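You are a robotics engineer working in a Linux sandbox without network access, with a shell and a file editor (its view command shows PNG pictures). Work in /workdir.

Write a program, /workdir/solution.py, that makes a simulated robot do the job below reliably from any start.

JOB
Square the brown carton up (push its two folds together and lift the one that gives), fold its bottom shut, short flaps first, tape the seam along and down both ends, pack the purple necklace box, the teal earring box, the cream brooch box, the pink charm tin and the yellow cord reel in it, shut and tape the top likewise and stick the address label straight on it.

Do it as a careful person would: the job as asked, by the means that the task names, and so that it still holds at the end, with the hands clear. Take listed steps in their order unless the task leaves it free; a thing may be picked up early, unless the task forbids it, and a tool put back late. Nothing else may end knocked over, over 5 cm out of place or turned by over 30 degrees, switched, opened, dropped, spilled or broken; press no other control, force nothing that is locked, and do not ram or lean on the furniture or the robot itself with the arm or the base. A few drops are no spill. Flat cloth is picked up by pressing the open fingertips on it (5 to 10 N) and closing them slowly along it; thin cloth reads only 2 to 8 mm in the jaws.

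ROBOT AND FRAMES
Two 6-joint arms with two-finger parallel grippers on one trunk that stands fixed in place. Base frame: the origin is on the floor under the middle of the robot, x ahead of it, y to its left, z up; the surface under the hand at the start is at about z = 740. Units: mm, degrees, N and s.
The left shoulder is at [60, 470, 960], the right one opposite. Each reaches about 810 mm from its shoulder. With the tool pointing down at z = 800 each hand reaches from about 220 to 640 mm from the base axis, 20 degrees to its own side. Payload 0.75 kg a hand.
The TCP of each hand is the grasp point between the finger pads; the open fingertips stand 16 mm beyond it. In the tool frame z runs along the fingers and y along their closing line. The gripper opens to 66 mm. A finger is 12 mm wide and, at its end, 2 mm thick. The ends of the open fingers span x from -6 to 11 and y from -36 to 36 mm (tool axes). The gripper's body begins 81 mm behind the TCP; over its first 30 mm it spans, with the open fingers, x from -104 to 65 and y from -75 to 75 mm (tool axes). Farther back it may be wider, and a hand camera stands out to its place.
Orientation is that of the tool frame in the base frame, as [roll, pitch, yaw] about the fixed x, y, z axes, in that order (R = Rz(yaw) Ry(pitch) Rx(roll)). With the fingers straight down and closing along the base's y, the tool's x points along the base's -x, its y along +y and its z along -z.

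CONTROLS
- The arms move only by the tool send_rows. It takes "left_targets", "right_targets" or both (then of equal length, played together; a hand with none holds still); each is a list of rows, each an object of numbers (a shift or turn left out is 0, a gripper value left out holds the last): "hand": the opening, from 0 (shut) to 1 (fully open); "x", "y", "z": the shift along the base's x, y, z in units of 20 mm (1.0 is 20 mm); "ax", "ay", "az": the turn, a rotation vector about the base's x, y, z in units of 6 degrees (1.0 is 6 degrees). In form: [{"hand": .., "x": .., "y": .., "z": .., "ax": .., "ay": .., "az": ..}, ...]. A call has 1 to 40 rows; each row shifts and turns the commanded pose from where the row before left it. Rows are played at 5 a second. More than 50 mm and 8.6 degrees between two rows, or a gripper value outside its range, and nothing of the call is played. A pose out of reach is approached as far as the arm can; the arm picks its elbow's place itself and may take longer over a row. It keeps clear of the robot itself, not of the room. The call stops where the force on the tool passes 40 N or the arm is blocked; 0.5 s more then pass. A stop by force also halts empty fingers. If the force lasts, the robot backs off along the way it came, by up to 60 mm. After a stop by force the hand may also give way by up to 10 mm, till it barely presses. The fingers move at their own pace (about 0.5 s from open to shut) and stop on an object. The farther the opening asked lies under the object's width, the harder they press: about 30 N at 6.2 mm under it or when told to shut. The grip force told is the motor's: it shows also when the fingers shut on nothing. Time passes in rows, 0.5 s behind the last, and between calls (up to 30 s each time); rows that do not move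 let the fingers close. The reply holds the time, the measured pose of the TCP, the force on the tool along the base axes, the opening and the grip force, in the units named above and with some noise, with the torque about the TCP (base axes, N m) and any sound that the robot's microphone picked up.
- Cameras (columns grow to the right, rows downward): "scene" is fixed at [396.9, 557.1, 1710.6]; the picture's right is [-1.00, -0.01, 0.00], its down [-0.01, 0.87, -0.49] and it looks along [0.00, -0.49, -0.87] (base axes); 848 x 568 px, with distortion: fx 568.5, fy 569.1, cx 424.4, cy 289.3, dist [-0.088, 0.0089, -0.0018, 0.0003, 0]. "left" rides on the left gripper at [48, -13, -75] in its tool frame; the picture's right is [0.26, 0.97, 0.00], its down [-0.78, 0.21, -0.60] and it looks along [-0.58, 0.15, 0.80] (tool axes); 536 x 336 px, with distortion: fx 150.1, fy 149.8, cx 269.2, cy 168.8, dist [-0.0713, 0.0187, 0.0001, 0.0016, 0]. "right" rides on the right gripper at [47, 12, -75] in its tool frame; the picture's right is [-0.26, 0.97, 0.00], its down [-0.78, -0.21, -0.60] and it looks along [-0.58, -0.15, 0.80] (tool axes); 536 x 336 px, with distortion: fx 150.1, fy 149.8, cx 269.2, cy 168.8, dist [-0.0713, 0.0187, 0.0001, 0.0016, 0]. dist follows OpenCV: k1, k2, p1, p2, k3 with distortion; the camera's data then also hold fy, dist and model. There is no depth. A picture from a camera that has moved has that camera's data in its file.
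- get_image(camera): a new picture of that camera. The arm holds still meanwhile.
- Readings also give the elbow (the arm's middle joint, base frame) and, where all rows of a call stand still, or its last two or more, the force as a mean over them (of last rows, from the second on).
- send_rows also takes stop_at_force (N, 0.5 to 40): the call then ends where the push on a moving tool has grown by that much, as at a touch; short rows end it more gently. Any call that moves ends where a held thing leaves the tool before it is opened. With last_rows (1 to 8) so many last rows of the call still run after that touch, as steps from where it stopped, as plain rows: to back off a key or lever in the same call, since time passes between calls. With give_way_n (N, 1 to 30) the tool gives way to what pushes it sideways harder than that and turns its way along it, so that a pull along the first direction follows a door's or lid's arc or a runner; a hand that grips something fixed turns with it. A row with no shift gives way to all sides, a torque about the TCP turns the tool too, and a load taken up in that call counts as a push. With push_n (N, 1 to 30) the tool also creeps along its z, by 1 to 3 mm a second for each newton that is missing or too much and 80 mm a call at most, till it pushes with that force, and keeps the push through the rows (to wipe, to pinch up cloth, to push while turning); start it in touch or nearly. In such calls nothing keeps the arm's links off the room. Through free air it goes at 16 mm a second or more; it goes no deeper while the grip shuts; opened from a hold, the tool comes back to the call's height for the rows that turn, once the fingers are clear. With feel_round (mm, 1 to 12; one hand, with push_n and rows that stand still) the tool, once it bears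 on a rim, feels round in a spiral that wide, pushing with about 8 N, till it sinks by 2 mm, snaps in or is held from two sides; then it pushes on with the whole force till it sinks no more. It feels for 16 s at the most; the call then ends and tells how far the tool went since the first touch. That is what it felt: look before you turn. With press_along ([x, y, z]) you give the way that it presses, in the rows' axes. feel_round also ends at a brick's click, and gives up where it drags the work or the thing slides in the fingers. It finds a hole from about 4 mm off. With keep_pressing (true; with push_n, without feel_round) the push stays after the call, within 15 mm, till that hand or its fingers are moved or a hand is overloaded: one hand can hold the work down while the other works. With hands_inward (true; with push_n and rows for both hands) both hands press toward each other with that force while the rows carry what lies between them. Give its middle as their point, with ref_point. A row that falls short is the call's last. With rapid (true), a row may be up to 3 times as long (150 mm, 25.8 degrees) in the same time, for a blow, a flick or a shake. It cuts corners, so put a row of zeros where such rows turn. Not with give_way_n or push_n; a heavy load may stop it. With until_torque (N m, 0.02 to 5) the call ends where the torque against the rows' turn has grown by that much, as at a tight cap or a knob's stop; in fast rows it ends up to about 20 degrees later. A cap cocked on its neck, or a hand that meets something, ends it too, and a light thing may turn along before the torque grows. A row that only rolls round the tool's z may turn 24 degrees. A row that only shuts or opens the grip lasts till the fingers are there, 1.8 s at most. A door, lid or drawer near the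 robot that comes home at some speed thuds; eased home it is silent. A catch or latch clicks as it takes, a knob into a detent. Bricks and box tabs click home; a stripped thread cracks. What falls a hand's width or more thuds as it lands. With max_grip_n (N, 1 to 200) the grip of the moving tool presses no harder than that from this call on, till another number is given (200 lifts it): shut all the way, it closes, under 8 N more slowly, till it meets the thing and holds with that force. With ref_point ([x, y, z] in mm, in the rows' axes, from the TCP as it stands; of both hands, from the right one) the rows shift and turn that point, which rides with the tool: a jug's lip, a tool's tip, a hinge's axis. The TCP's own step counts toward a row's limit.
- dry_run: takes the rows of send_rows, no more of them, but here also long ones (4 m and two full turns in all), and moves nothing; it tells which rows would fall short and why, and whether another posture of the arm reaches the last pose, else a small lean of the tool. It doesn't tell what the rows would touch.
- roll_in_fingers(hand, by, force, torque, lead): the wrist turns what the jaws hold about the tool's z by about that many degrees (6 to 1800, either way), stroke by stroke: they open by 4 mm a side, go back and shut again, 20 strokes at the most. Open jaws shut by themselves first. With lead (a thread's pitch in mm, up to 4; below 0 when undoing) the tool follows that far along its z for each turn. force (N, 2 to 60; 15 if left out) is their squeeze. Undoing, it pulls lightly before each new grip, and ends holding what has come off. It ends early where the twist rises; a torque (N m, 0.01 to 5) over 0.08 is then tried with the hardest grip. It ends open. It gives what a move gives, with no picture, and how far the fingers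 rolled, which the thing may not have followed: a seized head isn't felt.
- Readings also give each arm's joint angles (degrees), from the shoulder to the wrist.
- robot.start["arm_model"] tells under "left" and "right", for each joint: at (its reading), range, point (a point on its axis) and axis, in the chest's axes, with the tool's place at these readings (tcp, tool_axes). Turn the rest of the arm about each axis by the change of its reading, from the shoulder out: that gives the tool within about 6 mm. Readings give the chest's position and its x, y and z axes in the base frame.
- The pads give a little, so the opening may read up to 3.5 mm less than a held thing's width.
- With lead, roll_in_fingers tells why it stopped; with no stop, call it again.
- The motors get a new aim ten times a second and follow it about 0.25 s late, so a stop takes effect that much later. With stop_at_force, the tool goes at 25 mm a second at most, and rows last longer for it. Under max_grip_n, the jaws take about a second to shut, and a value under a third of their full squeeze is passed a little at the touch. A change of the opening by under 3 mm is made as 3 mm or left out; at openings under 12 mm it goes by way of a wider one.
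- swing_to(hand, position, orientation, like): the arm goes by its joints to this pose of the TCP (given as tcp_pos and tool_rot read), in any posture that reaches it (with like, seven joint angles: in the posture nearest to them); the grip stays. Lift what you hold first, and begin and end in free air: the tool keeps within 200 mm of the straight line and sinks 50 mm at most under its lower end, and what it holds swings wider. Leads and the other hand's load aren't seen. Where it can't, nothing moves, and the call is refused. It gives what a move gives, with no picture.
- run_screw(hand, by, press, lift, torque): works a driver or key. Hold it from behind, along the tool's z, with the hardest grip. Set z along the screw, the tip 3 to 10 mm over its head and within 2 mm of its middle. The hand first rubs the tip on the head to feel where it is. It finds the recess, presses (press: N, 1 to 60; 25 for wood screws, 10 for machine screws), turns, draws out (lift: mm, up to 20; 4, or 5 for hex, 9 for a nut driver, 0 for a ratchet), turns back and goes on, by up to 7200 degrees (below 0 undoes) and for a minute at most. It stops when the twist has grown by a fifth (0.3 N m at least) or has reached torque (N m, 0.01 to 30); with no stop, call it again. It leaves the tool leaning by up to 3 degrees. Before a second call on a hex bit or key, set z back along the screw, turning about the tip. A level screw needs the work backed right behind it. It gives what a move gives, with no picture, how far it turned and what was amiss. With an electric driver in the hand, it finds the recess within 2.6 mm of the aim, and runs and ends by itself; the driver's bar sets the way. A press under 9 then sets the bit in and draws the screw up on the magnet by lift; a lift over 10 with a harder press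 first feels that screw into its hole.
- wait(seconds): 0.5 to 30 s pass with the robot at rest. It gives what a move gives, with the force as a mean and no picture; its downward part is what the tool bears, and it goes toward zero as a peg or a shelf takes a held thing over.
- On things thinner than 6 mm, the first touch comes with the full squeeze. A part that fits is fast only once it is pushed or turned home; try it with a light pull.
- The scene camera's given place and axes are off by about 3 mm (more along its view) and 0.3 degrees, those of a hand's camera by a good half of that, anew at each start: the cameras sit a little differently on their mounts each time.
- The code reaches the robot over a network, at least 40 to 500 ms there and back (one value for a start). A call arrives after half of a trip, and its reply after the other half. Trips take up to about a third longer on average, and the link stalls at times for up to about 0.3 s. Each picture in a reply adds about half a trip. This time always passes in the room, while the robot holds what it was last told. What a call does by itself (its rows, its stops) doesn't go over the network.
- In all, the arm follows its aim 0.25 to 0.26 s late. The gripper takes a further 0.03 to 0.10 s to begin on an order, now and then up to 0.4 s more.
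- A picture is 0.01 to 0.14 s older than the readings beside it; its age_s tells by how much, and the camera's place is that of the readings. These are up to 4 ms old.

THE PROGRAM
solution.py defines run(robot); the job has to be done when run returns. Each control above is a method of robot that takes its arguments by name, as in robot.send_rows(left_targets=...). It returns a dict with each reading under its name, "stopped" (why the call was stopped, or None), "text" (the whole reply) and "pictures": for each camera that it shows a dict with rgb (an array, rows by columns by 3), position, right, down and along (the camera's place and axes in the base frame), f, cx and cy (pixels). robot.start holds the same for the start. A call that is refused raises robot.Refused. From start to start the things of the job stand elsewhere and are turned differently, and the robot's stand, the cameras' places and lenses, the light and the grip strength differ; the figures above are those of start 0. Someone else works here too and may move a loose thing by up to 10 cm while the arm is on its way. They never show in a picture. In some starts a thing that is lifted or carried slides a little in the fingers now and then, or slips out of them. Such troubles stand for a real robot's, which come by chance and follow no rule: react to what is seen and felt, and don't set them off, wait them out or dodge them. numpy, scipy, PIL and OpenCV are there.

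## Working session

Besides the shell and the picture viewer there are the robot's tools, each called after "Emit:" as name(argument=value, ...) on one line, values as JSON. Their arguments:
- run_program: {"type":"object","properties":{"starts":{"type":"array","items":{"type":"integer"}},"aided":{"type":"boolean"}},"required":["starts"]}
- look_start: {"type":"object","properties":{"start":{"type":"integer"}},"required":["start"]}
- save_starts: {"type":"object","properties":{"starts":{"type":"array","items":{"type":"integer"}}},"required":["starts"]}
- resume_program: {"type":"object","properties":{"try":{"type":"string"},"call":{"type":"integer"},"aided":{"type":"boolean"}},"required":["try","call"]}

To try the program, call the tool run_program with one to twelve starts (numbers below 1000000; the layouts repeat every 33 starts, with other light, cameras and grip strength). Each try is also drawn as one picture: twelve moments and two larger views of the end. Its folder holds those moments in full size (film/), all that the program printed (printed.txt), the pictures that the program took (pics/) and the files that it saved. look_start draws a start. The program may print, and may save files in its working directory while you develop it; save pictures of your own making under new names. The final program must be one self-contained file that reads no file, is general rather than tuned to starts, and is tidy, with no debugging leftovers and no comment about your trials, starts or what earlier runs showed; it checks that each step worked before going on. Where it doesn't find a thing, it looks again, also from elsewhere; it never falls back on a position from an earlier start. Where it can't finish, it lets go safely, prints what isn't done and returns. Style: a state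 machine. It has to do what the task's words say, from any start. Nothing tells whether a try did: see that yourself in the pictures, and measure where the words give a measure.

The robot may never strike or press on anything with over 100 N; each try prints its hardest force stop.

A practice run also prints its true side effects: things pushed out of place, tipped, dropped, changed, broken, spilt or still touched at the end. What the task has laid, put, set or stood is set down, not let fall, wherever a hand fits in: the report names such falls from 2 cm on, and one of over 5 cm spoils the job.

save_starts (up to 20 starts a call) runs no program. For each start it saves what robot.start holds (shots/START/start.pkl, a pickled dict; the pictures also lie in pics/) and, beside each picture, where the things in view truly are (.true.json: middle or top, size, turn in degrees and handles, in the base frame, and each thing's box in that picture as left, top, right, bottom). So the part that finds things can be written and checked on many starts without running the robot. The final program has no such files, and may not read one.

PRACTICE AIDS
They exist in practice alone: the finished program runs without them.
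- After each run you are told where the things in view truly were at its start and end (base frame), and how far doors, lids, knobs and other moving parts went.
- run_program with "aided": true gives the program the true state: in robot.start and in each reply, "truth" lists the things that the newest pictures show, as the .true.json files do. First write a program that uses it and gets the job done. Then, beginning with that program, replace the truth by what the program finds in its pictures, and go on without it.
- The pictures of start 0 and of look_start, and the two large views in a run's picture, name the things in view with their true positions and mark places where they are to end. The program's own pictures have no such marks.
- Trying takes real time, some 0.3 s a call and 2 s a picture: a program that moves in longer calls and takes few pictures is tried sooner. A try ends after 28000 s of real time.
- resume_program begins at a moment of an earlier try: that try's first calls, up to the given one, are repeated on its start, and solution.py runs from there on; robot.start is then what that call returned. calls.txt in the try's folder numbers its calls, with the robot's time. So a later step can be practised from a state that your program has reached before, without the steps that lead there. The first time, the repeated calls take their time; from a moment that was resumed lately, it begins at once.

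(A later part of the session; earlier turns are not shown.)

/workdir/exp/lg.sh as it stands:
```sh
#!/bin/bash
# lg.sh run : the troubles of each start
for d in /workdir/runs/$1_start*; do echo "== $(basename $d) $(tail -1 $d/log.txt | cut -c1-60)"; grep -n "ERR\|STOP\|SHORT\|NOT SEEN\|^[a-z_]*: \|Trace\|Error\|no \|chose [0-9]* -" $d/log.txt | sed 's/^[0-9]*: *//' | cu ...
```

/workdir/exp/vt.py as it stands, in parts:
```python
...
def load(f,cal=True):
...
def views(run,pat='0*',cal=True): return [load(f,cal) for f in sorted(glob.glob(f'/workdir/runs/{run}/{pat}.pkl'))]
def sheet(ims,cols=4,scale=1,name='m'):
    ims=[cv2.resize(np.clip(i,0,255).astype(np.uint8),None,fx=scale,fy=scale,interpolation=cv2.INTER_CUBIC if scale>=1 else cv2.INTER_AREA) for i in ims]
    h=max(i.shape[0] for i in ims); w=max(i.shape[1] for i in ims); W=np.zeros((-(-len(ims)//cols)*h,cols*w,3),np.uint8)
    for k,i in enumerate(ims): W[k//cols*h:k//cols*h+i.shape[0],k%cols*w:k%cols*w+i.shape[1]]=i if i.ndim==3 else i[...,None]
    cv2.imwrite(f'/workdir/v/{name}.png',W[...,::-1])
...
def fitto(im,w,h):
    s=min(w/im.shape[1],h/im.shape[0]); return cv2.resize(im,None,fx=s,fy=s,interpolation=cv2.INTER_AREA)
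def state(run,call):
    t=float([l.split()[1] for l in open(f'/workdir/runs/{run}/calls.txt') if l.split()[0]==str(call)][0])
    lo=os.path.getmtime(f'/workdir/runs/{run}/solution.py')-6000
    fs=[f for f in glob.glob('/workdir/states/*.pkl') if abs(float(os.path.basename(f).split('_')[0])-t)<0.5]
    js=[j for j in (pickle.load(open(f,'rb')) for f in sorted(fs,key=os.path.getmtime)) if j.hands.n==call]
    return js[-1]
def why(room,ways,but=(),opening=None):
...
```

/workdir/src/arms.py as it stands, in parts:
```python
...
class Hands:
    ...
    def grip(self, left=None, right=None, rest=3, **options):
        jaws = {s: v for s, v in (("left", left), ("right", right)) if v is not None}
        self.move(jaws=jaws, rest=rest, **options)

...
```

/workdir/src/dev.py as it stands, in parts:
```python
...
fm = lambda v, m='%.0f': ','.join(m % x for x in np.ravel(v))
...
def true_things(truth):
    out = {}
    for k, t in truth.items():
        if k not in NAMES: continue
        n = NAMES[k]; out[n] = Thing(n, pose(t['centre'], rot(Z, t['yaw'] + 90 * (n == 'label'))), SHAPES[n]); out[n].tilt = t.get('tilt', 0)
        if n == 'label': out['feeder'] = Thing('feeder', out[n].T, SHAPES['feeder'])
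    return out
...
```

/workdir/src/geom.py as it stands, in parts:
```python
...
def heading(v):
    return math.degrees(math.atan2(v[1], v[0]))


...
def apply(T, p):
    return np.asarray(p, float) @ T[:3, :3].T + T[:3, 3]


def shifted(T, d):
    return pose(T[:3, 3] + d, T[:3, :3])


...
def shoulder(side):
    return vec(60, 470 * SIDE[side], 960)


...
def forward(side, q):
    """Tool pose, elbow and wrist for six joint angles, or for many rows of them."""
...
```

```bash
cd /workdir; bash exp/lg.sh 093 150 16; ls runs/093_start2 | grep -v "^0" ; ls states | wc -l; df -h /workdir | tail -1
```

```text
== 093_start10 Not done: taping the bottom, packing the necklace box, packi
[190] STOP stopped in row 2 (right hand): the force on the tool passed its limit at 40 N (the reading
fetch_gun: stopped in row 2 (right hand): the force on the tool passed its limit at 40 N
[221] STOP stopped in row 2 (right hand): the force on the tool passed its limit at 40 N (the reading
fetch_gun: stopped in row 2 (right hand): the force on the tool passed its limit at 40 N
[252] STOP stopped in row 2 (right hand): the force on the tool passed its limit at 40 N (the reading
fetch_gun: stopped in row 2 (right hand): the force on the tool passed its limit at 40 N
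[283] STOP stopped in row 2 (right hand): the force on the tool passed its limit at 44 N (the reading
fetch_gun: stopped in row 2 (right hand): the force on the tool passed its limit at 44 N
[314] STOP stopped in row 2 (right hand): the force on the tool passed its limit at 44 N (the reading
fetch_gun: stopped in row 2 (right hand): the force on the tool passed its limit at 44 N
[346] STOP stopped in row 2 (right hand): the force on the tool passed its limit at 48 N (the reading
fetch_gun: stopped in row 2 (right hand): the force on the tool passed its limit at 48 N
== 093_start11 Not done: taping the bottom, packing the necklace box, packi
[54] c=430,-13,746 yaw=93 th=2 fl=0,0,0,0 off=6/0 0.22 ERR 1,5,-1 0 th -0 fl -0,-0,-0,0
[103] CARTON NOT SEEN
[108] CARTON NOT SEEN
[113] CARTON NOT SEEN
[117] no carton
check: the carton is not to be seen
[129] CARTON NOT SEEN
[134] CARTON NOT SEEN
[139] CARTON NOT SEEN
[144] CARTON NOT SEEN
[148] no carton
check: the carton is not to be seen
[160] CARTON NOT SEEN
[165] CARTON NOT SEEN
[170] CARTON NOT SEEN
[175] CARTON NOT SEEN
== 093_start2 Not done: taping the top, sticking the label on.
[180] SHORT | L p=428,50,969 e=-2,2,-7 r=1,1,-0 F=-3,3,1 j=0
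[198] c=373,-40,867 yaw=145 th=88 fl=40,101,52,96 off=3/1 0.32 ERR -0,-1,1 0 th 0 fl -9,5,1,1
[204] gun ERR 0,-0,0 moved 15 0.144
[291] gun ERR -0,-0,0 moved 7 0.203
[442] held brooch box moved 3/2 0.11 ERR -1,-1,-0
[530] SHORT | R p=474,-64,894 e=-2,-3,-4 r=-1,1,0 F=10,7,-5 j=0
[692] STOP stopped in row 4 (right hand): the force on the tool passed its limit at 40 N (the reading
tape_near_end: stopped in row 4 (right hand): the force on the tool passed its limit at 40 N
[723] gun ERR 1,-0,0 moved 7 0.236
[729] c=370,-30,792 yaw=-36 th=87 fl=68,94,15,93 off=1/0 0.24 ERR 0,-1,-0 0 th -0 fl -22,-1,-75,-2
[755] c=371,-30,792 yaw=-36 th=87 fl=4,93,15,109 off=1/0 0.20+ ERR 0,-1,-0 0 th -0 fl -86,-1,-75,13
[780] c=372,-31,792 yaw=-36 th=87 fl=68,93,15,110 off=1/0 0.23 ERR -0,-1,-0 0 th -0 fl -22,-2,-76,14
[805] c=374,-31,792 yaw=-36 th=87 fl=4,99,15,109 off=2/0 0.21+ ERR 0,-1,-0 0 th -0 fl -86,5,-75,14
[830] c=375,-31,792 yaw=-36 th=87 fl=5,99,16,108 off=1/0 0.20+ ERR -0,-1,-0 0 th -0 fl -85,5,-75,13
[855] c=376,-32,792 yaw=-37 th=87 fl=5,115,15,109 off=2/0 0.21+ ERR 0,-1,-0 0 th -0 fl -85,20,-75,14
== 093_start4 Not done: taping the bottom, packing the necklace box, packi
[226] c=374,-40,867 yaw=144 th=88 fl=39,96,50,95 off=2/2 0.28 ERR -1,-1,1 0 th 1 fl -11,1,-1,-0
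[247] c=370,-39,867 yaw=145 th=89 fl=40,95,50,94 off=2/2 0.28 ERR -1,-1,1 0 th 0 fl -10,-0,-1,-0
tape_near_end: the right hand cannot reach [ 158.  114. 1068.]
[341] c=369,-38,867 yaw=145 th=88 fl=42,94,11,95 off=1/0 0.24 ERR -1,-1,1 0 th 0 fl -48,-1,-80,0
[367] c=371,-38,867 yaw=145 th=88 fl=42,91,10,95 off=2/0 0.24 ERR -0,-1,1 0 th -0 fl -48,-5,-81,1
[392] c=371,-38,867 yaw=145 th=88 fl=40,85,11,96 off=0/0 0.24 ERR -1,-1,1 0 th 0 fl -51,-10,-80,1
[418] c=372,-39,867 yaw=145 th=88 fl=43,83,10,96 off=1/0 0.23 ERR -1,-1,1 0 th -0 fl -48,-13,-80,2
[444] c=372,-39,867 yaw=145 th=88 fl=42,82,12,97 off=0/0 0.23 ERR -1,-1,1 0 th 0 fl -48,-14,-79,2
[469] c=373,-39,867 yaw=145 th=89 fl=42,82,11,96 off=1/0 0.23 ERR -1,-1,1 0 th 0 fl -48,-13,-79,1
== 093_start6 Not done: sticking the label on.
[197] c=372,-38,867 yaw=145 th=87 fl=39,95,51,94 off=2/1 0.30 ERR -1,0,1 0 th 0 fl -12,-1,1,-1
[288] gun ERR -1,1,0 moved 9 0.245
[360] necklace box ERR 3,-4,0 moved 3 0.260
[438] HELD NOT SEEN
[472] held charm tin moved 3/1 0.15 ERR -2,-4,-3
[594] c=372,-30,792 yaw=-35 th=87 fl=37,92,44,93 off=10/2 0.36 ERR 0,0,-0 0 th -0 fl -6,-2,1,-2
fetch_label: the label is still on the feeder
[729] label ERR -3,0,0 moved 21 0.169
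[742] STOP stopped in row 9 (right hand): the held thing left the tool; the commanded pose is now the
fetch_label: stopped in row 9 (right hand): the held thing left the tool; the commanded pose is now the measured one
[771] label ERR -3,3,0 moved 2 0.204
[779] STOP stopped in row 33 (right hand): the held thing left the tool; the commanded pose is now th
[813] label ERR -8,-312,75 moved 96 0.050
[817] label ERR 96,-422,75 moved 152 0.053
[821] no label
[826] label ERR 90,-305,75 moved 117 0.049
== 093_start7 The carton is packed, taped and labelled.
[291] gun ERR 0,-2,0 moved 7 0.313
[374] held necklace box moved 4/5 0.19 ERR -2,-4,-4
[394] earring box ERR -4,-1,0 moved 3 0.062
[409] held earring box moved 5/3 0.19 ERR -1,3,-4
[442] HELD NOT SEEN
[461] no charm tin
take_goods: the charm tin has been moved
[486] no charm tin
take_goods: the charm tin has been moved
take_goods: the jaws have missed, and read 0 mm
[536] charm tin ERR 0,0,0 moved 76 0.069
[774] gun ERR -1,-2,0 moved 5 0.304
== 093_start8 Not done: sticking the label on.
[110] c=351,-14,867 yaw=91 th=88 fl=-2,0,1,-0 off=1/0 0.13+ ERR -3,1,3 2 th -0 fl -3,0,1,-0
[264] gun ERR 0,-1,0 moved 9 0.245
[350] held necklace box moved 18/4 0.28 ERR 11,15,-4
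[355] held necklace box moved 9/6 0.20 ERR 2,10,1
[371] necklace box ERR -1,-0,2 moved 12 0.177
[453] held brooch box moved 1/2 0.11 ERR 0,-1,-2
[486] held charm tin moved 5/1 0.19 ERR -1,-2,-4
[520] held cord reel moved 2/3 0.21 ERR -1,-1,-3
[667] held gun moved 3/5 0.28 ERR -5,4,3
[676] held gun moved 0/1 0.29 ERR -5,3,-1
[689] held gun moved 1/1 0.42 ERR -4,-6,4
[700] gun ERR 1,-0,0 moved 6 0.264
lay_label: the carton has been moved
[755] SHORT | R p=443,10,869 e=4,-1,4 r=1,-0,-1 F=16,7,12 j=2
[763] STOP stopped in row 21 (right hand): the force on the tool passed its limit at 40 N (the readin
lay_label: stopped in row 21 (right hand): the force on the tool passed its limit at 40 N
== 093_start9 The carton is packed, taped and labelled.
[288] gun ERR 0,1,0 moved 11 0.173
[458] SHORT | L p=557,306,813 e=3,-1,4 r=-0,-0,-0 F=0,-1,-8 j=66
[470] held brooch box moved 2/1 0.13 ERR 1,-1,-0
[536] held cord reel moved 2/3 0.21 ERR -1,-1,-1
calls.txt
film.png
layout.json
log.txt
printed.txt
solution.py
things.pkl
544
/dev/vda        252G  5.4G   76G   7% /
```

```bash
cd /workdir; cat src/bodies.py src/ways.py src/edges.py; ls runs/093_start*/things.pkl; ls layouts
```

```text
from geom import *

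# ---------------------------------------------------------------- shapes

TABLE = 740.0
CARD, LENGTH, WIDTH, HEIGHT, FLAP = 3.5, 220.0, 150.0, 101.0, 76.5
WALLS = ("front", "left", "back", "right")
SHORT, LONG = ("left", "right"), ("front", "back")
BOTTOM, TOP = -1, 1
OPEN = 66.0
TIP = vec(0, 0, 16)


@functools.lru_cache(None)
def unit_edges(counts, drum):
    """For a box of half size one: points on its edges, the way each edge runs, and the normals of the faces that meet there."""
    marks = [(2 * np.arange(count) + 1) / max(count, 1) - 1 for count in counts]
    if drum:
        rows = [(out + Z * z, np.cross(Z, out), out, Z * z) for a in np.linspace(0, 360, 3 * counts[0], endpoint=False)
                for out in [rot(Z, a) @ X] for z in (1, -1)]
        rows += [(rot(Z, a) @ X + Z * z, Z, rot(Z, a - 4) @ X, rot(Z, a + 4) @ X) for a in range(0, 360, 8) for z in marks[2]]
    else:
        rows = [(way * s + u * a + v * b, way, u * a, v * b) for k in range(3) for way, u, v in [np.roll(np.eye(3), -k, 0)]
                for s in marks[k] for a in (1, -1) for b in (1, -1)]
    return np.array(rows).reshape(-1, 4, 3)


class Box:
    """A block, or a drum round its z axis: its middle and axes, and its size."""

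    def __init__(self, T, size, name="", drum=False):
        self.T, self.half, self.name, self.drum = T, np.asarray(size, float) / 2, name, drum

    def moved(self, T, name=None):
        return Box(T @ self.T, 2 * self.half, self.name if name is None else name, self.drum)

    def distance(self, P):
        local = (P - self.T[:3, 3]) @ self.T[:3, :3]
        if self.drum:
            d = np.stack([np.hypot(local[..., 0], local[..., 1]), np.abs(local[..., 2])], -1) - self.half[1:]
        else:
            d = np.abs(local) - self.half
        return np.sqrt((np.maximum(d, 0) ** 2).sum(-1)) + np.minimum(d.max(-1), 0)

    def frame(self, step=12.0):
        """Points along its edges."""
        if self.drum:
            a = np.linspace(0, 2 * np.pi, math.ceil(2 * np.pi * self.half[0] / step), endpoint=False)
            P = np.vstack([np.column_stack([np.cos(a), np.sin(a), np.full(len(a), z)]) for z in (-1, 0, 1)]) * self.half
        else:
            axes = [np.linspace(-h, h, math.ceil(2 * h / step) + 1) for h in self.half]
            P = np.stack(np.meshgrid(*axes), -1).reshape(-1, 3)
            P = P[(np.abs(P) > self.half - 1e-6).sum(1) >= 2]
        return apply(self.T, P)

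    def hides(self, eye, P, shrink=0.3):
        """Which points lie behind it or in it, as seen from somewhere."""
        half = np.maximum(self.half - shrink, 0.01)
        origin = (eye - self.T[:3, 3]) @ self.T[:3, :3]
        ways = (P - eye) @ self.T[:3, :3] + 1e-9
        enter, leave = np.sort([(-half - origin) / ways, (half - origin) / ways], axis=0)
        if self.drum:
            square = (ways[:, :2] ** 2).sum(1)
            middle = -(ways[:, :2] @ origin[:2]) / square
            chord = np.sqrt(np.maximum(middle ** 2 - (origin[:2] @ origin[:2] - half[0] ** 2) / square, 0))
            enter[:, 0], leave[:, 0] = middle - chord, middle + chord
        return np.maximum(enter.max(1), 0) < np.minimum(leave.min(1), 1)


def block(x, y, z, T=np.eye(4), name="", drum=False):
    """A box between limits along the axes of a frame."""
    limits = np.array([x, y, z], float)
    return Box(T @ pose(limits.mean(1)), limits[:, 1] - limits[:, 0], name, drum)


def beam(a, b, width):
    return Box(pose((a + b) / 2, aim(b - a, x=vec(0.1, 0.2, 1))), (width, width, np.linalg.norm(b - a)), drum=True)


class Thing:
    """A rigid thing: its pose, and its parts in its own frame."""

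    def __init__(self, name, T, parts=None):
        self.name, self.T, self.parts = name, T, parts or SHAPES[name]

    def boxes(self, T=None):
        return [part.moved(self.T if T is None else T, self.name) for part in self.parts]


ROLLER, ROLLER_RADIUS = vec(141.5, -50, 0), 11.5
SHAPES = {
    "necklace box": [Box(np.eye(4), (125, 50, 28))],
    "earring box": [Box(np.eye(4), (52, 46, 32))],
    "brooch box": [Box(np.eye(4), (56, 50, 30))],
    "charm tin": [Box(np.eye(4), (48, 48, 35), drum=True)],
    "cord reel": [Box(np.eye(4), (46, 46, 36), drum=True)],
    "board": [Box(np.eye(4), (190, 300, 11))],
    "gun": [block((-152, -23), (-27.5, -6.5), (-14, 14)), block((-17, 90), (-44.5, 62.5), (-24, 24), drum=True),
            block((129.8, 153.2), (-62.2, -38.8), (-27, 26), drum=True), block((-1.5, 74.5), (-29, 47), (24, 24.6), drum=True),
            block((85, 140), (-52, -22), (-29, 25)), block((-30, 90), (-45, 20), (-29, -25))],
    "feeder": [block((-33, 85), (-60, 60), (-75, -1))],
    "label": [Box(np.eye(4), (114, 76, 0.2))],
    "easel": [block((0, 297), (-210, 210), (-4, 0), pose(R=rot(Y, -62))), block((20, 200), (-205, 205), (0, 30))],
}
GOODS = tuple(SHAPES)[:5]


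class Carton:
    """The carton: x runs along it to the left wall, y to the back wall and z to its top."""

    name = "carton"

    def __init__(self, T, corner=2.0, flaps=None):
        self.T, self.corner = T, corner
        self.flaps = dict(flaps or {(end, wall): 0.0 for end in (BOTTOM, TOP) for wall in WALLS})

    def copy(self, T=None, corner=None):
        return Carton(self.T if T is None else T, self.corner if corner is None else corner, self.flaps)

    def stands(self):
        return abs(self.T[2, 2]) > 0.7

    def settled(self):
        """The same carton, resting on the table."""
        out = self.copy()
        if not self.stands():
            down = self.wall(self.facing(-Z))[:3, 1]
            out.T = pose(self.T[:3, 3], from_rotvec(np.degrees(np.cross(down, -Z))) @ self.T[:3, :3])
        out.T = shifted(out.T, Z * (TABLE - min(box.T[2, 3] - np.abs(box.T[2, :3]) @ box.half for box in out.boxes())))
        return out

    @staticmethod
    def span(wall):
        return (LENGTH, HEIGHT) if wall in LONG else (WIDTH, HEIGHT - 2 * CARD)

    def wall(self, wall):
        """The middle of a wall: y points out of the carton and z to its top."""
        across = vec(-cosd(self.corner), sind(self.corner), 0)
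        sign = 1 if wall in ("left", "back") else -1
        out, middle = (Y, across * WIDTH / 2) if wall in LONG else (np.cross(across, Z), X * LENGTH / 2)
        return self.T @ pose(sign * (middle + out * CARD / 2), aim(Z, y=sign * out))

    def facing(self, way, among=WALLS):
        """The wall whose outside looks most nearly that way."""
        return max(among, key=lambda wall: self.wall(wall)[:3, 1] @ way)

    def flap(self, end, wall, angle=None):
        """The middle of a flap's crease: y points out of its outer face and z to its free edge."""
        angle = self.flaps[end, wall] if angle is None else angle
        return self.wall(wall) @ pose(end * Z * self.span(wall)[1] / 2, aim(end * Z, y=Y) @ rot(X, angle))

    def boxes(self):
        out = [Box(self.wall(w), (self.span(w)[0], CARD, self.span(w)[1]), f"carton {w} wall") for w in WALLS]
        return out + [Box(self.flap(e, w) @ pose(Z * FLAP / 2), (self.span(w)[0] - 2 * CARD, CARD, FLAP),
                          f"carton {w} {'top' if e == TOP else 'bottom'} flap") for e, w in self.flaps]


FINGER_SLICES = [[z] + [np.interp(z, (-72, -36, 16), size) for size in ((-27, -27, -4), (23, 23, 9), (5, 3, 0), (26, 24, 2))]
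                 for z in (16, 10, 3, -4, -12, -22, -36, -48, -60, -72)]
FINGER = np.array([[x, y, z] for z, x0, x1, y0, y1 in FINGER_SLICES for x in (x0, x1) for y in (y0, y1)])
PALM = [block((-35, 25), (-75, 75), (-108, -72)), block((40, 60), (-23, 23), (-88, -65)),
        block((-40, 28), (-32, 32), (-165, -108)), block((-25, 25), (-35, 35), (-222, -165)),
        block((-21, 21), (-22, 22), (-33, 0), pose((-82.5, 0, -102), rot(Y, 25))), block((-75, -35), (-22, 22), (-140, -105))]
PALM_POINTS = np.vstack([box.frame(16) for box in PALM])


def fingers(opening):
    return np.vstack([(FINGER + [0, opening / 2, 0]) * [1, s, 1] for s in (1, -1)])


def finger_boxes(opening):
    return [block((x0, x1), sorted((s * opening / 2, s * (opening / 2 + thick))), z)
            for s in (1, -1) for x0, x1, thick, z in ((-27, 23, 25, (-72, -20)), (-17, 17, 14, (-20, 0)), (-9, 12, 7, (0, 16)))]
from room import *

# ---------------------------------------------------------------- ways of the hands

EDGE = vec(9, 0, 16)            # the edge of the fingertips that hooks under a fold
UPSIDE_DOWN, UPRIGHT = TABLE + HEIGHT / 2 + FLAP - 1, TABLE + HEIGHT / 2 + CARD / 2


def level(v):
    return unit(np.asarray(v) * [1, 1, 0])


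def fingertips(p, R):
    return place(TIP, p, R)


def backed(T, by):
    return T @ pose(-Z * by)


def lying(crease, along, corner, roll):
    """The open tube on the crease between its front and right walls, with the front wall raised by roll."""
    x = along * cosd(roll) + Z * sind(roll)
    R = np.column_stack([x, np.cross(np.cross(along, Z), x), np.cross(along, Z)])
    return Carton(pose(crease + R @ (vec(LENGTH - WIDTH * cosd(corner), WIDTH * sind(corner), 0) / 2), R), corner)


def even_roll(corner):
    """The roll at which both folds of a lying tube are level."""
    return math.degrees(math.atan2(WIDTH * sind(corner), LENGTH + WIDTH * cosd(corner)))


def folds(carton):
    half = vec(LENGTH + WIDTH * cosd(carton.corner), -WIDTH * sind(carton.corner), 0) / 2
    return {side: apply(carton.T, half * SIDE[side]) for side in SIDE}


def hooks(carton, leans, slack, heights=None):
    """Both hands with their fingertips under the folds of a lying tube."""
    along = np.cross(Z, level(carton.T[:3, 2]))
    out = {}
    for (side, p), lean in zip(folds(carton).items(), leans):
        way = along * SIDE[side]
        p = p + way * slack / 2
        p[2] = p[2] if heights is None else heights[side]
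        out[side] = place(EDGE, p, aim(leaning(way, lean), x=-way))
    return out


def standing(place, seam, up):
    """The pose of the carton that stands on the table with one end up and its seam at this heading."""
    return pose((*place[:2], UPRIGHT if up == TOP else UPSIDE_DOWN), rot(Z, seam) @ np.diag([1, up, up]))


def seam_frame(carton):
    """The middle of the standing carton's upper face, with x along the seam and away from the robot."""
    x = level(carton.T[:3, 0]) * (1 if carton.T[0, 0] > 0 else -1)
    return pose(carton.T[:3, 3] + Z * (HEIGHT + CARD) / 2, rot(Z, heading(x)))


def upper(carton):
    return TOP if carton.T[2, 2] > 0 else BOTTOM


def on_flap(carton, wall, angle, radius, R, out=3.0, aside=0.0):
    """Fingertips on the outer face of an upper flap that stands at this angle."""
    return fingertips(apply(carton.flap(upper(carton), wall, angle), (aside, out, radius)), R)


def tumble(carton, goal):
    """The carton on its way to a goal, a little above the table, and at last set down."""
    path = [carton.copy(blend(carton.T, goal, s)) for s in [*np.linspace(0, 1, 7), 1]]
    lows = [min(box.frame(300)[:, 2].min() for box in step.boxes()) for step in path]
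    return [step.copy(shifted(step.T, Z * (TABLE + clear - low))) for step, low, clear in zip(path, lows, [12] * 7 + [-2])]


def clasp(carton, tilt=4.0):
    """Both hands with the ends of their fingers on the long walls. These hold only if they stand nearly square on them."""
    out = {}
    for side, roll, lean in (("left", 0, 4), ("right", 10, tilt)):
        wall = carton.wall(carton.facing(Y * SIDE[side], LONG))
        R = aim(-level(wall[:3, 1]), x=-Z) @ rot(Z, roll) @ rot(Y, lean)
        out[side] = place((-4, 0, 16), apply(wall, Y * CARD / 2) + Z * 15, R)
    return out


def withdrawn(poses, by):
    return {side: backed(T, by) for side, T in poses.items()}


def squeezing(poses, force):
    """Pushes of both hands toward each other."""
    way = unit(poses["right"][:3, 3] - poses["left"][:3, 3])
    return {side: way * SIDE[side] * force for side in SIDE}


def carried(poses, carton, path):
    """The poses of hands that hold the carton on its way."""
    return [{side: step.T @ inv(carton.T) @ T for side, T in poses.items()} for step in path]


def gun_pose(seam, along, height, slant):
    """The tape gun with its roller over the seam; at a slant of 180 it hangs straight down."""
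    x = Z * cosd(slant) + X * sind(slant)
    return seam @ place(ROLLER, (along, 0, height), np.column_stack([x, np.cross(-Y, x), -Y]))


def together(poses):
    """Turns a list of poses for both hands into a list for each hand."""
    return {side: [both[side] for both in poses] for side in poses[0]}


def ends(ways, index):
    return {side: way[index] for side, way in ways.items()}


def lifted(poses, by):
    return {side: shifted(T, Z * by) for side, T in poses.items()}


def best(choices, rate, enough=15.0):
    """The first choice that leaves enough room, or else the one that leaves most."""
    top, winner = -1e9, None
    for choice in choices:
        room = rate(choice)
        if room > top:
            top, winner = room, choice
        if room >= enough:
            break
    return winner, top


def pinch(pitch, slant, sign):
    """The fingertips on the free end of the label, in its frame: they bend it up by pitch and come at it aslant."""
    return fingertips((-42, -0.4 * slant, 0), rot(Y, pitch) @ rot(Z, slant) @ aim(X, x=Y * sign))


def gaze(side, p, lean, toward, roll):
    """A pose to look from, given for the left hand and mirrored for the right."""
    way = rot(Z, toward * SIDE[side]) @ X
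    return pose(np.multiply(p, [1, SIDE[side], 1]), rot(np.cross(way, Z), lean) @ rot(Z, roll * SIDE[side]) @ aim(-Z, x=X))


def watching(side, target, distance=350.0):
    """A hand that looks down at a point from its own side."""
    return place(Z * distance, target, aim(vec(0.2, -0.87 * SIDE[side], -1), x=Z))
from sight import *

# ---------------------------------------------------------------- fitting shapes to pictures

Fit = collections.namedtuple("Fit", "x score share")
STEPS = np.arange(-16, 17)


class Edges:
    """The edges of a shape that some pictures show, and how they move in them with the unknowns of the shape and the cameras."""

    def __init__(self, views, shape, x, others, spacing, places=None):
        boxes = shape(x)
        units = [unit_edges(tuple(np.round(2 * box.half / spacing).astype(int)), box.drum) for box in boxes]
        variants = [x] + [x + d for d in np.eye(len(x)) / 100]
        clouds = [np.vstack([apply(box.T, rows[:, 0] * box.half) for box, rows in zip(shape(y), units)]) for y in variants]
        seats = np.array([places(y) if places else [view.T for view in views] for y in variants])
        way, *faces = np.vstack([rows[:, 1:] @ box.T[:3, :3].T for box, rows in zip(boxes, units)]).transpose(1, 0, 2)
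        P, self.sights, slopes, scales = clouds[0], [], [np.zeros((0, len(x)))], [np.zeros(0)]
        for view, seat in zip(views, seats.swapaxes(0, 1)):
            eye = seat[0, :3, 3]
            far = np.linalg.norm(P - eye, axis=1)
            first, second = (((eye - P) * face).sum(1) > 0 for face in faces)
            shown = (first != second) | first & ((faces[0] * faces[1]).sum(1) < 0.5)
            shown &= view.sees(view.project(P, seat[0])) & (np.abs((way * (P - eye)).sum(1)) < 0.95 * far)
            for box in boxes + list(others):
                shown[shown] = ~box.hides(eye, P[shown])
            if shown.any():
                uv, *moved = (view.project(cloud[shown], T) for cloud, T in zip(clouds, seat))
                normal = (view.project(P[shown] + way[shown] / 10, seat[0]) - uv) @ [[0, 1], [-1, 0]]
                normal /= np.linalg.norm(normal, axis=1, keepdims=True) + 1e-9
                self.sights.append((view, uv, normal))
                slopes.append(((np.reshape(moved, (-1,) + uv.shape) - uv) * normal).sum(-1).T * 100)
                scales.append(view.f[0] / far[shown])
        self.slopes = np.vstack(slopes)
        self.slack = np.hypot(0.7, 0.8 * np.concatenate(scales))

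    def strengths(self, step):
        """How strong an edge lies at each of some steps across each point, from 0 to 1."""
        out, done = [np.zeros((0, len(STEPS)))], 0
        for view, uv, normal in self.sights:
            stride = step[done:done + len(uv), None, None]
            line = uv[:, None] + normal[:, None] * stride * STEPS[:, None]
            across, along = normal[:, None] * np.maximum(stride / 2, 0.75), normal[:, None] @ [[0, 1], [-1, 0]]
            a, b = (sum(view.sample(view.soft, line + across * sign + along * k) for k in (-2, 0, 2)) / 3 for sign in (1, -1))
            change = (a - b) / ((a + b).mean(1, keepdims=True) / 2 + 12)
            out.append(np.sqrt(3 * change.var(-1) + change.mean(-1) ** 2) * view.sees(line))
            done += len(uv)
        change = np.vstack(out)
        return change / (change + 0.12)

    def crests(self):
        """Where the pictures have edges near each point, in units of its slack, and how strong they are."""
        strength = self.strengths(self.slack / 2)
        before, here, after = strength[:, :-2], strength[:, 1:-1], strength[:, 2:]
        shift = (after - before) / (2 * np.maximum(2 * here - before - after, 1e-6))
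        return (STEPS[1:-1] + np.clip(shift, -0.5, 0.5)) / 2, np.where((here > before) & (here >= after) & (np.minimum(before, after) > 0), here, 0)

    def gains(self, loose=1.0):
        """For each point, how much better than by chance it lies on an edge."""
        offs, heights = self.crests()
        on, *beside = ((heights * np.exp(-0.5 * ((offs - by) / loose) ** 2)).max(1) for by in (0, -6, -4, 4, 6))
        return on - np.mean(beside, axis=0)


def polish(views, shape, x, stiffness, others, spacing, places=None):
    """Draws a shape onto the edges that lie near it, while a stiffness holds its unknowns toward nought."""
    for loose in (1.8, 1.0):
        edges = Edges(views, shape, x, others, spacing, places)
        offs, heights = edges.crests()
        slopes, move = edges.slopes / edges.slack[:, None], 0 * x
        for _ in range(6):
            off = offs - (slopes @ move)[:, None]
            near = heights * np.exp(-0.5 * (off / loose) ** 2)
            pick = np.arange(len(off)), near.argmax(1)
            weighted = slopes * near[pick][:, None]
            move += np.linalg.solve(weighted.T @ slopes + stiffness, weighted.T @ off[pick] - stiffness @ (x + move))
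        x = x + move
    return x


def fit(views, shape, spread, others=(), spacing=12.0, rounds=3):
    """Finds the unknowns, each within its spread of nought, that lay a shape's edges on those in the pictures."""
    spread = np.asarray(spread, float)
    x, rng = np.zeros(len(spread)), np.random.default_rng(0)
    for reach in (spread / 15 ** (k / rounds) for k in range(rounds)):
        edges = Edges(views, shape, x, others, spacing)
        if len(edges.slack) < 6:
            return Fit(x, 0.0, 0.0)
        step = np.maximum(np.abs(edges.slopes) @ reach / 14, 0.6)
        table = cv2.GaussianBlur(cv2.dilate(edges.strengths(step), np.ones((1, 1 + 2 * (len(x) > 3)))), (5, 1), 1.0)
        tries = np.vstack([0 * x, rng.uniform(-reach, reach, (min(12 ** len(x), 6000), len(x)))])
        cells = np.clip(np.rint(tries @ edges.slopes.T / step).astype(int) - STEPS[0], 0, len(STEPS) - 1)
        x = x + tries[table[np.arange(len(step)), cells].sum(1).argmax()]
    x = polish(views, shape, x, np.diag(4 / spread ** 2), others, spacing)
    gains = Edges(views, lambda _: shape(x), x[:0], others, spacing).gains()
    return Fit(x, gains.sum(), gains.sum() / (len(gains) + 10))


def slid(T, x):
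    """A pose slid over the table and turned about the upright through its own middle."""
    return pose(T[:3, 3] + [x[0], x[1], 0], rot(Z, x[2]) @ T[:3, :3])
runs/093_start10/things.pkl
runs/093_start11/things.pkl
runs/093_start2/things.pkl
runs/093_start4/things.pkl
runs/093_start6/things.pkl
runs/093_start7/things.pkl
runs/093_start8/things.pkl
runs/093_start9/things.pkl
0.json
0.pkl
1.json
10.json
11.json
12.json
13.json
14.json
15.json
16.json
17.json
18.json
19.json
2.json
2.pkl
20.json
21.json
22.json
23.json
24.json
25.json
26.json
27.json
28.json
29.json
3.json
3.pkl
30.json
31.json
32.json
4.json
4.pkl
5.json
5.pkl
6.json
7.json
7.pkl
8.json
9.json
```

```bash
cd /workdir; for n in 2 4 6 7 8 9 10 11; do cp runs/093_start$n/things.pkl layouts/$n.pkl; done; mkdir -p old; cp -r src old/src_093
echo "--- 10"; sed -n 1,40p runs/093_start10/log.txt | cut -c1-170; echo "--- 4"; grep -n -A14 "tape_near_end" runs/093_start4/log.txt | head -30 | cut -c1-170; echo "--- 2";  grep -n -B8 -A12 "STOP" runs/093_start2/log.txt | cut -c1-170; cat src/mock.py
```

```text
--- 10
    [43] easel 688.1,-61.8 0.59 0.18
    [43] stand -1.3,0.2,0.3
grip [21.6, 21.0]
G 6.0,0.5,0.3 errors 1,0 1,0 0,-1 -1,1 -1,-1 0,-0 -0,0 -0,-0
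    [48] c=386,-9,747 yaw=90 th=3 fl=0,0,0,0 off=1/0 0.22 
[49] t=116 make_room
[50] t=117 square
    [63] {l:386.2,185.2,747.1 r:387.8,-200.4,749.6} [4, 12]
    [64] {l:386.2,185.2,747.1 r:387.3,-196.9,746.5} [4, 14]
    [65] {l:386.2,185.2,747.1 r:389.0,-192.7,747.2} [4, 14]
    [66] {l:386.2,185.2,747.1 r:388.9,-189.0,747.4} [3, 15]
    [67] {l:384.7,183.9,746.7 r:385.8,-185.1,747.4} [10, 19]
    [70] pinched {l:746.4 r:745.2} {l:380.4,183.6,746.8 r:377.6,-184.6,761.5} [21, 19]
    [87] c=469,-38,818 yaw=90 th=88 fl=0,0,0,0 off=2/0 0.22 
[88] t=183 stand_up
    [88] chose 3 12
    [105] c=351,-16,867 yaw=91 th=89 fl=-0,-0,0,1 off=2/1 0.22+ 
[106] t=234 fold_short
    [106] chose 1 3.4
    [136] c=352,-15,867 yaw=91 th=88 fl=-0,94,-1,95 off=2/0 0.25 
[137] t=320 drag
    [137] chose 3 10
    [152] c=370,-41,867 yaw=147 th=88 fl=-1,95,-1,94 off=2/0 0.28 
[153] t=343 fold_long
    [153] chose 3 8
    [178] c=370,-39,867 yaw=145 th=88 fl=50,95,49,93 off=2/1 0.34 
[179] t=396 fetch_gun
    [190] STOP stopped in row 2 (right hand): the force on the tool passed its limit at 40 N (the reading
fetch_gun: stopped in row 2 (right hand): the force on the tool passed its limit at 40 N
[191] t=417 recover
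    [201] c=370,-39,867 yaw=145 th=88 fl=50,95,48,94 off=0/0 0.34 
    [209] c=370,-39,867 yaw=145 th=88 fl=50,95,49,93 off=0/0 0.34 
[210] t=445 fetch_gun
    [221] STOP stopped in row 2 (right hand): the force on the tool passed its limit at 40 N (the reading
fetch_gun: stopped in row 2 (right hand): the force on the tool passed its limit at 40 N
[222] t=466 recover
    [232] c=371,-39,867 yaw=146 th=88 fl=50,96,48,95 off=0/0 0.34 
    [240] c=370,-39,867 yaw=145 th=88 fl=50,96,49,93 off=0/0 0.34 
[241] t=495 fetch_gun
    [252] STOP stopped in row 2 (right hand): the force on the tool passed its limit at 40 N (the reading
--- 4
53:[307] t=689 tape_near_end
54:tape_near_end: the right hand cannot reach [ 158.  114. 1068.]
55-[312] t=695 recover
56-    [321] c=370,-38,867 yaw=145 th=88 fl=90,95,91,94 off=1/0 0.15+ 
57-[322] t=712 return_gun
58-    [323] heard: snap
59-    [341] c=369,-38,867 yaw=145 th=88 fl=42,94,11,95 off=1/0 0.24 ERR -1,-1,1 0 th 0 fl -48,-1,-80,0
60-[342] t=751 fold_long
61-    [342] chose 7 8
62-    [367] c=371,-38,867 yaw=145 th=88 fl=42,91,10,95 off=2/0 0.24 ERR -0,-1,1 0 th -0 fl -48,-5,-81,1
63-[368] t=812 fold_long
64-    [368] chose 8 8
65-    [392] c=371,-38,867 yaw=145 th=88 fl=40,85,11,96 off=0/0 0.24 ERR -1,-1,1 0 th 0 fl -51,-10,-80,1
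66-[393] t=872 fold_long
67-    [393] chose 3 7.1
68-    [418] c=372,-39,867 yaw=145 th=88 fl=43,83,10,96 off=1/0 0.23 ERR -1,-1,1 0 th -0 fl -48,-13,-80,2
--- 2
103-    [662] roll ((125.0, -10, 205.0),) -17 0.0 rips 1 F 16.3
104-    [663] roll ((125.0, 2, 205.0),) -17 0.0 rips 1 F 14.9
105-[669] t=1284 tape_seam
106-    [671] roll ((104.0, 11.5, 172.0),) 0.0 10 rips 1 F 17.4
107-    [672] roll ((22, 11.5, 163.42),) 0.0 10 rips 4 F 16.4
108-    [682] roll ((22, 11.5, 163.42),) 0.0 10 rips 1 F 16.2
109-    [684] roll ((-100.0, 11.5, 150.0),) 0.0 10 rips 7 F 17.4
110-[685] t=1326 tape_near_end
111:    [692] STOP stopped in row 4 (right hand): the force on the tool passed its limit at 40 N (the reading
112-tape_near_end: stopped in row 4 (right hand): the force on the tool passed its limit at 40 N
113-[693] t=1339 recover
114-    [702] c=369,-31,792 yaw=-37 th=88 fl=88,94,90,95 off=1/0 0.18+ 
115-[703] t=1354 return_gun
116-    [704] heard: snap
117-    [723] gun ERR 1,-0,0 moved 7 0.236
118-    [729] c=370,-30,792 yaw=-36 th=87 fl=68,94,15,93 off=1/0 0.24 ERR 0,-1,-0 0 th -0 fl -22,-1,-75,-2
119-[730] t=1394 fold_long
120-    [730] chose 1 8
121-    [755] c=371,-30,792 yaw=-36 th=87 fl=4,93,15,109 off=1/0 0.20+ ERR 0,-1,-0 0 th -0 fl -86,-1,-75,13
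122-[756] t=1457 fold_long
123-    [756] chose 4 8
"""A kinematic stand-in for the robot, to check reach and clearance offline."""
from dev import *
class MockHands(Mover):
    n = 0; rows = 0
    def __init__(s, start):
        s.robot = None; s.reply = dict(start, text=''); s.arm = {side: Arm(side, start) for side in SIDE}; s.room = Room(s.arm); s.worst = {}; s.heard = collections.Counter()
    def play(s, joints, jaws, lag=1.0, **o):
        for side, v in jaws.items(): s.arm[side].opening = v
        s.n += 1; s.rows += len(next(iter(joints.values()))) + 3
        for side, run in joints.items():
            a = s.arm[side]; Q = np.array([q for q, p in run])
            s.keep('ease ' + side[0], s.room.ease(side, Q))
            s.keep('jump ' + side[0], 40 - np.abs(np.diff(np.vstack([a.aimed, Q]), axis=0)).max())
            names = {}
            for b in s.room.boxes(('carton', 'table')): names.setdefault(b.name, []).append(b)
            s.keep('self ' + side[0], s.room.clearance(side, Q, []).min())
            for n, bs in names.items(): s.keep(n + ' ' + side[0], s.room.clearance(side, Q, bs, most=20).min() if s.room.clearance(side, Q, [], most=20).min() >= 20 else 99)
            o = other(side); Qo = [q for q, p in joints[o]] if o in joints else [s.arm[o].aimed] * len(Q)
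            s.keep('arms', min(s.room.clearance(side, Q[i], body(s.arm[o], Qo[i]))[0] for i in range(0, len(Q), 2)))
        for side, run in joints.items():
            a = s.arm[side]; a.aimed = run[-1][0].copy(); a.q = a.aimed.copy(); a.raw = forward(side, a.q)[0]; a.push = run[-1][1]
            a.jaws = a.opening; a.force = 0 * Z; a.lost = False
        s.heard.update(rip=3, snap=1)
    def touch(s, way, most, left=None, right=None, **o): return s.move(left=left, right=right) or True
    def keep(s, k, v): s.worst[k] = min(s.worst.get(k, 99), v)
    def show(s, *a, **k): pass
class MockEyes:
    def __init__(s, hands, truth): s.hands = hands; s.things = hands.room.things; s.truth = truth
    def look(s, *a): return [0]
    def survey(s, views):
        if 'carton' in s.truth: s.things.update(s.truth); return
        s.things.update(true_things(s.truth)); s.things['carton'] = carton_true(s.truth); s.things['easel'] = Thing('easel', pose((690, -50, TABLE)))
    def carton(s, *a, **k): return s.things['carton']
    def thing(s, *a): return True
    def held(s, *a, **k): return True
    def tape_on(s, *a): return True
    def coloured(s, *a): return 0
    def label_on(s, v, T): return T
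Job.seize = lambda s, w, *sides, **o: s.hands.grip(**{h: w for h in sides})
def layout(n):
    if os.path.exists(f'/workdir/layouts/{n}.pkl'): return pickle.load(open(f'/workdir/layouts/{n}.pkl', 'rb'))
    out = json.load(open(f'/workdir/layouts/{n}.json'))
    out.setdefault('red tape gun', dict(centre=[440, -305, 769], yaw=0))
    if 'grey project board' not in out:
        t=out['purple necklace box']; out['grey project board']=dict(centre=list(vec(*t['centre'][:2],745)+rot(Z,t['yaw'])@vec(5.3,-105.3,0)),yaw=t['yaw']+3)
    return out
def mock(n, until=('finish',), verbose=True, limit=8):
    hands = MockHands(pickle.load(open(f'/workdir/shots/{n}/start.pkl', 'rb'))); job = Job(hands, MockEyes(hands, layout(n))); job.note = (lambda *a: print('     ', *map(txt, a))) if 'NOTE' in os.environ else lambda *a: None
    seen = collections.Counter()
    while job.state and job.state not in until:
        hands.worst = {}; st = job.state; t = time.time(); r0 = hands.rows
        job.stage = st, len(job.taped), len(job.packed); job.tries[job.stage] += 1
        try: job.state = getattr(job, st)()
        except Trouble as e: print(n, st, 'TROUBLE', e); break
        seen[st] += 1
        if st != 'check' and seen[st] > 9: print(n, st, 'LOOP'); break
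        bad = {k: round(v) for k, v in hands.worst.items() if v < (limit if k[:4] != 'ease' else 2) and not ('goods' in st and k[:-2] in GOODS and v > -11) and k[:-2] not in dict(fetch_gun=['gun'], fetch_label=['label', 'feeder']).get(st, ())}
        if verbose or bad: print(n, st, bad, '%.1fs cpu, %.0f s' % (time.time() - t, (hands.rows - r0) / 5) if verbose else '')
    return job
if __name__ == '__main__':
    for n in eval(sys.argv[1]): mock(n, sys.argv[2].split(',') if len(sys.argv) > 2 else ('finish',), len(sys.argv) > 3)
```

```bash
cd /workdir; sed -n 180,192p runs/093_start10/calls.txt | cut -c1-260; echo; sed -n 686,694p runs/093_start2/calls.txt | cut -c1-260; echo; sed -n 45,58p runs/093_start4/log.txt | cut -c1-150; cat exp/vt.py
```

```text
180 402.0 s send_rows
181 407.7 s send_rows
182 408.9 s wait
183 409.0 s get_image
184 409.2 s get_image
185 411.4 s send_rows
186 412.6 s wait
187 412.7 s get_image
188 412.9 s get_image
189 415.1 s send_rows
190 416.2 s send_rows
191 417.1 s send_rows
192 418.7 s send_rows

686 1329.2 s send_rows
687 1330.3 s wait
688 1330.3 s get_image
689 1330.5 s get_image
690 1335.1 s send_rows
691 1336.5 s send_rows
692 1337.8 s send_rows
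693 1338.6 s send_rows
694 1340.0 s send_rows

    [283] roll ((125.0, -38, 205.0),) -17 0.0 rips 1 F 33.3
    [284] roll ((125.0, -10, 205.0),) -17 0.0 rips 1 F 28.7
    [285] roll ((125.0, 2, 205.0),) -17 0.0 rips 1 F 30.1
[291] t=644 tape_seam
    [293] roll ((104.0, 11.5, 172.0),) 0.0 10 rips 1 F 2.7
    [294] roll ((22, 11.5, 163.42),) 0.0 10 rips 5 F 11.1
    [304] roll ((22, 11.5, 163.42),) 0.0 10 rips 1 F 18.9
    [306] roll ((-100.0, 11.5, 150.0),) 0.0 10 rips 7 F 23.7
[307] t=689 tape_near_end
tape_near_end: the right hand cannot reach [ 158.  114. 1068.]
[312] t=695 recover
    [321] c=370,-38,867 yaw=145 th=88 fl=90,95,91,94 off=1/0 0.15+ 
[322] t=712 return_gun
    [323] heard: snap
import sys,glob; sys.path[:0]=['/workdir/src','/workdir/exp']
from dev import *
from sight import *
from edges import *
import __main__
def load(f,cal=True):
    d=pickle.load(open(f,'rb')); cam={'s':'scene','l':'left','r':'right'}[os.path.basename(f)[4]]
    if 'rgb' not in d['pic']: d['pic']['rgb']=cv2.imread(f[:-4]+'.png')[...,::-1]
    e=d.get('error',np.zeros(6)); c=os.path.dirname(f)+'/cal.pkl'
    for h in SIDE: d['arm'][h].stand=getattr(d['arm'][h],'stand',np.eye(4))
    if cal and os.path.exists(c):
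        r=os.path.dirname(f)+'/ref.pkl'
        o,E,*G=pickle.load(open(r if os.path.exists(r) else c,'rb')); e=E[cam]
        for h in SIDE: d['arm'][h].offsets=o[h]; d['arm'][h].stand=inv(G[0]) if G else np.eye(4)
    v=View(cam,d['pic'],d['arm'],e); v.name=os.path.basename(f)[:-4]; v.d=d; v.truth={t['name']:t for t in d['truth'] or []}
    return v
def views(run,pat='0*',cal=True): return [load(f,cal) for f in sorted(glob.glob(f'/workdir/runs/{run}/{pat}.pkl'))]
def sheet(ims,cols=4,scale=1,name='m'):
    ims=[cv2.resize(np.clip(i,0,255).astype(np.uint8),None,fx=scale,fy=scale,interpolation=cv2.INTER_CUBIC if scale>=1 else cv2.INTER_AREA) for i in ims]
    h=max(i.shape[0] for i in ims); w=max(i.shape[1] for i in ims); W=np.zeros((-(-len(ims)//cols)*h,cols*w,3),np.uint8)
    for k,i in enumerate(ims): W[k//cols*h:k//cols*h+i.shape[0],k%cols*w:k%cols*w+i.shape[1]]=i if i.ndim==3 else i[...,None]
    cv2.imwrite(f'/workdir/v/{name}.png',W[...,::-1])
def masked(v):
    im=v.rgb.copy(); im[v.free==0]=im[v.free==0]*0.8+[0,50,0]; return im
def overlay(v,boxes,others=(),scale=3,step=4,crop=True,color=(0,255,0),im=None,pad=15):
    im=cv2.resize(v.rgb,None,fx=scale,fy=scale,interpolation=cv2.INTER_CUBIC) if im is None else im
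    P=np.vstack([apply(b.T,unit_edges(tuple(np.round(2*b.half/step).astype(int)),b.drum)[:8*int(np.round(2*b.half/step).sum()) if not b.drum else 6*int(np.round(2*b.half[0]/step)),0]*b.half) for b in boxes]); hid=np.any([b.hides(v.T[:3,3],P) for b in list(boxes)+list(others)],0)
    uv=v.project(P[~hid]) if (~hid).any() else np.zeros((0,2))
    uv=uv[v.sees(uv[None])[0]] if len(uv) else uv
    for p in (uv+0.5)*scale-0.5: cv2.circle(im,(int(round(p[0])),int(round(p[1]))),0 if scale<3 else 1,color,-1)
    if crop and len(uv):
        a=np.maximum((uv.min(0)-pad)*scale,0).astype(int); b=((uv.max(0)+pad)*scale).astype(int); im=im[a[1]:b[1],a[0]:b[0]]
    return im
def fitto(im,w,h):
    s=min(w/im.shape[1],h/im.shape[0]); return cv2.resize(im,None,fx=s,fy=s,interpolation=cv2.INTER_AREA)
def state(run,call):
    t=float([l.split()[1] for l in open(f'/workdir/runs/{run}/calls.txt') if l.split()[0]==str(call)][0])
    lo=os.path.getmtime(f'/workdir/runs/{run}/solution.py')-6000
    fs=[f for f in glob.glob('/workdir/states/*.pkl') if abs(float(os.path.basename(f).split('_')[0])-t)<0.5]
    js=[j for j in (pickle.load(open(f,'rb')) for f in sorted(fs,key=os.path.getmtime)) if j.hands.n==call]
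    return js[-1]
def why(room,ways,but=(),opening=None):
    out={}
    runs={s:[room.arm[s].solve(T) for T in w] for s,w in ways.items()}
    for s,run in runs.items():
        if any(q is None for q in run): out['reach '+s]=[i for i,q in enumerate(run) if q is None]; continue
        Q=np.array(run); e=[room.ease(s,q) for q in Q]; out['ease '+s[0]]=(round(min(e)),int(np.argmin(e)))
        base=room.clearance(s,Q,[],opening); out['self '+s[0]]=(round(base.min()),int(base.argmin()))
        for b in room.boxes(but):
            c=room.clearance(s,Q,[b],opening); c[c>=base]=99; k=b.name+' '+s[0]
            if c.min()<out.get(k,(20,))[0]: out[k]=(round(c.min()),int(c.argmin()))
    if len(runs)==2 and not any(k.startswith('reach') for k in out):
        c=[room.clearance('left',a,body(room.arm['right'],b),opening)[0]/2 for a,b in zip(runs['left'],runs['right'])]; out['arms']=(round(min(c)),int(np.argmin(c)))
    return {k:v for k,v in out.items() if k.startswith('reach') or v[0]<16}
class Off(Eyes):
    """Eyes on saved pictures"""
    def __init__(s,vs):
        import types
        d=vs[-1].d; s.arm=d['arm']; s.room=Room(s.arm); s.things=s.room.things=d['things']; s.tables={}; s.vs=vs; s.notes=[]; s.G=d.get('G',np.eye(4))
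        s.truth={}; [s.truth.update(v.truth) for v in vs]
        for v in vs: s.toned(v)
    def look(s,*c): return s.vs
    def note(s,*a): s.notes.append(a)
def groups(run,pat):
    fs=sorted(glob.glob(f'/workdir/runs/{run}/{pat}.pkl')); out=[]
    for f in fs:
        n=int(os.path.basename(f)[:4])
        if out and n==out[-1][-1][0]+1: out[-1].append((n,f))
        else: out.append([(n,f)])
    return [[f for _,f in g] for g in out]
```

```bash
cd /workdir; ls runs/093_start10 | grep -E "^0(18|19|20|21)" | grep png; cat > exp/m1.py <<'E'
from vt import *
run='093_start10'
j=state(run,191); a=j.arm['right']; gun=j.things['gun']; grip=gun.T@GUN_GRIP
print('gun',fm(gun.T[:3,3]),heading(gun.T[:3,0]),'q',a.q,'at',fm(a.at[:3,3]),'grip',fm(grip[:3,3]),'F',a.force, 'reach',np.linalg.norm(forward('right',a.q)[2]-shoulder('right')))
print(why(j.room,{'right':[shifted(grip,Z*12),grip]},('table',),OPEN))
print(a.offsets)
vs=views(run,'018[78]*')
t=true_things({**vs[0].truth,**vs[1].truth}); print(fm(apply(vs[0].d['G'],t['gun'].T[:3,3])), heading(t['gun'].T[:3,0]), fm(t['label'].T[:3,3]))
sheet([fitto(v.rgb,800,560) for v in vs],2)
for r,c in (('093_start7',None),):
  pass
E
cd exp; python3 m1.py; grep -h "^\[.*fetch_gun" ../runs/093_*/log.txt | head -3; for n in 0 2 3 4 5 6 7 8 9 10 11; do python3 -c "
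from vt import *
t=pickle.load(open('/workdir/layouts/$n.pkl','rb')); print($n,fm(t['gun'].T[:3,3]),round(heading(t['gun'].T[:3,0])), fm(t['label'].T[:3,3]),round(heading(t['label'].T[:3,0])))"; done
```

```text
0183s_fetch_gun.png
0184r_fetch_gun.png
0187s_fetch_gun.png
0188r_fetch_gun.png
0199s_recover.png
0200l_recover.png
0201r_recover.png
0207s_check.png
0208l_check.png
0209r_check.png
0214s_fetch_gun.png
0215r_fetch_gun.png
0218s_fetch_gun.png
0219r_fetch_gun.png
gun 468,-308,769 0.5618417920071257 q [  32.5   24.9  137.4 -130.4   28.6  -24.3] at 422,-325,771 grip 423,-325,758 F [-5.   2.9  2.6] reach 274.7181450633059
{'gun r': (7, 1), 'feeder r': (-3, 1)}
[-0.2 -0.4 -0.2  0.9 -1.2  2. ]
468,-307,769 0.0 354,-460,815
[179] t=396 fetch_gun
[210] t=445 fetch_gun
[241] t=495 fetch_gun
0 455,-292,769 -3 410,-450,815 -3
2 459,-286,769 5 340,-496,815 -2
3 480,-246,769 -12 371,-423,815 -29
4 510,-357,769 0 404,-507,815 0
5 460,-299,769 10 340,-512,815 25
6 463,-286,769 8 319,-459,815 -6
7 418,-317,769 -1 369,-467,815 -14
8 489,-295,769 -1 458,-461,815 14
9 471,-293,769 6 426,-488,815 35
10 468,-307,769 1 362,-458,815 0
11 556,-276,769 -5 455,-428,815 0
```

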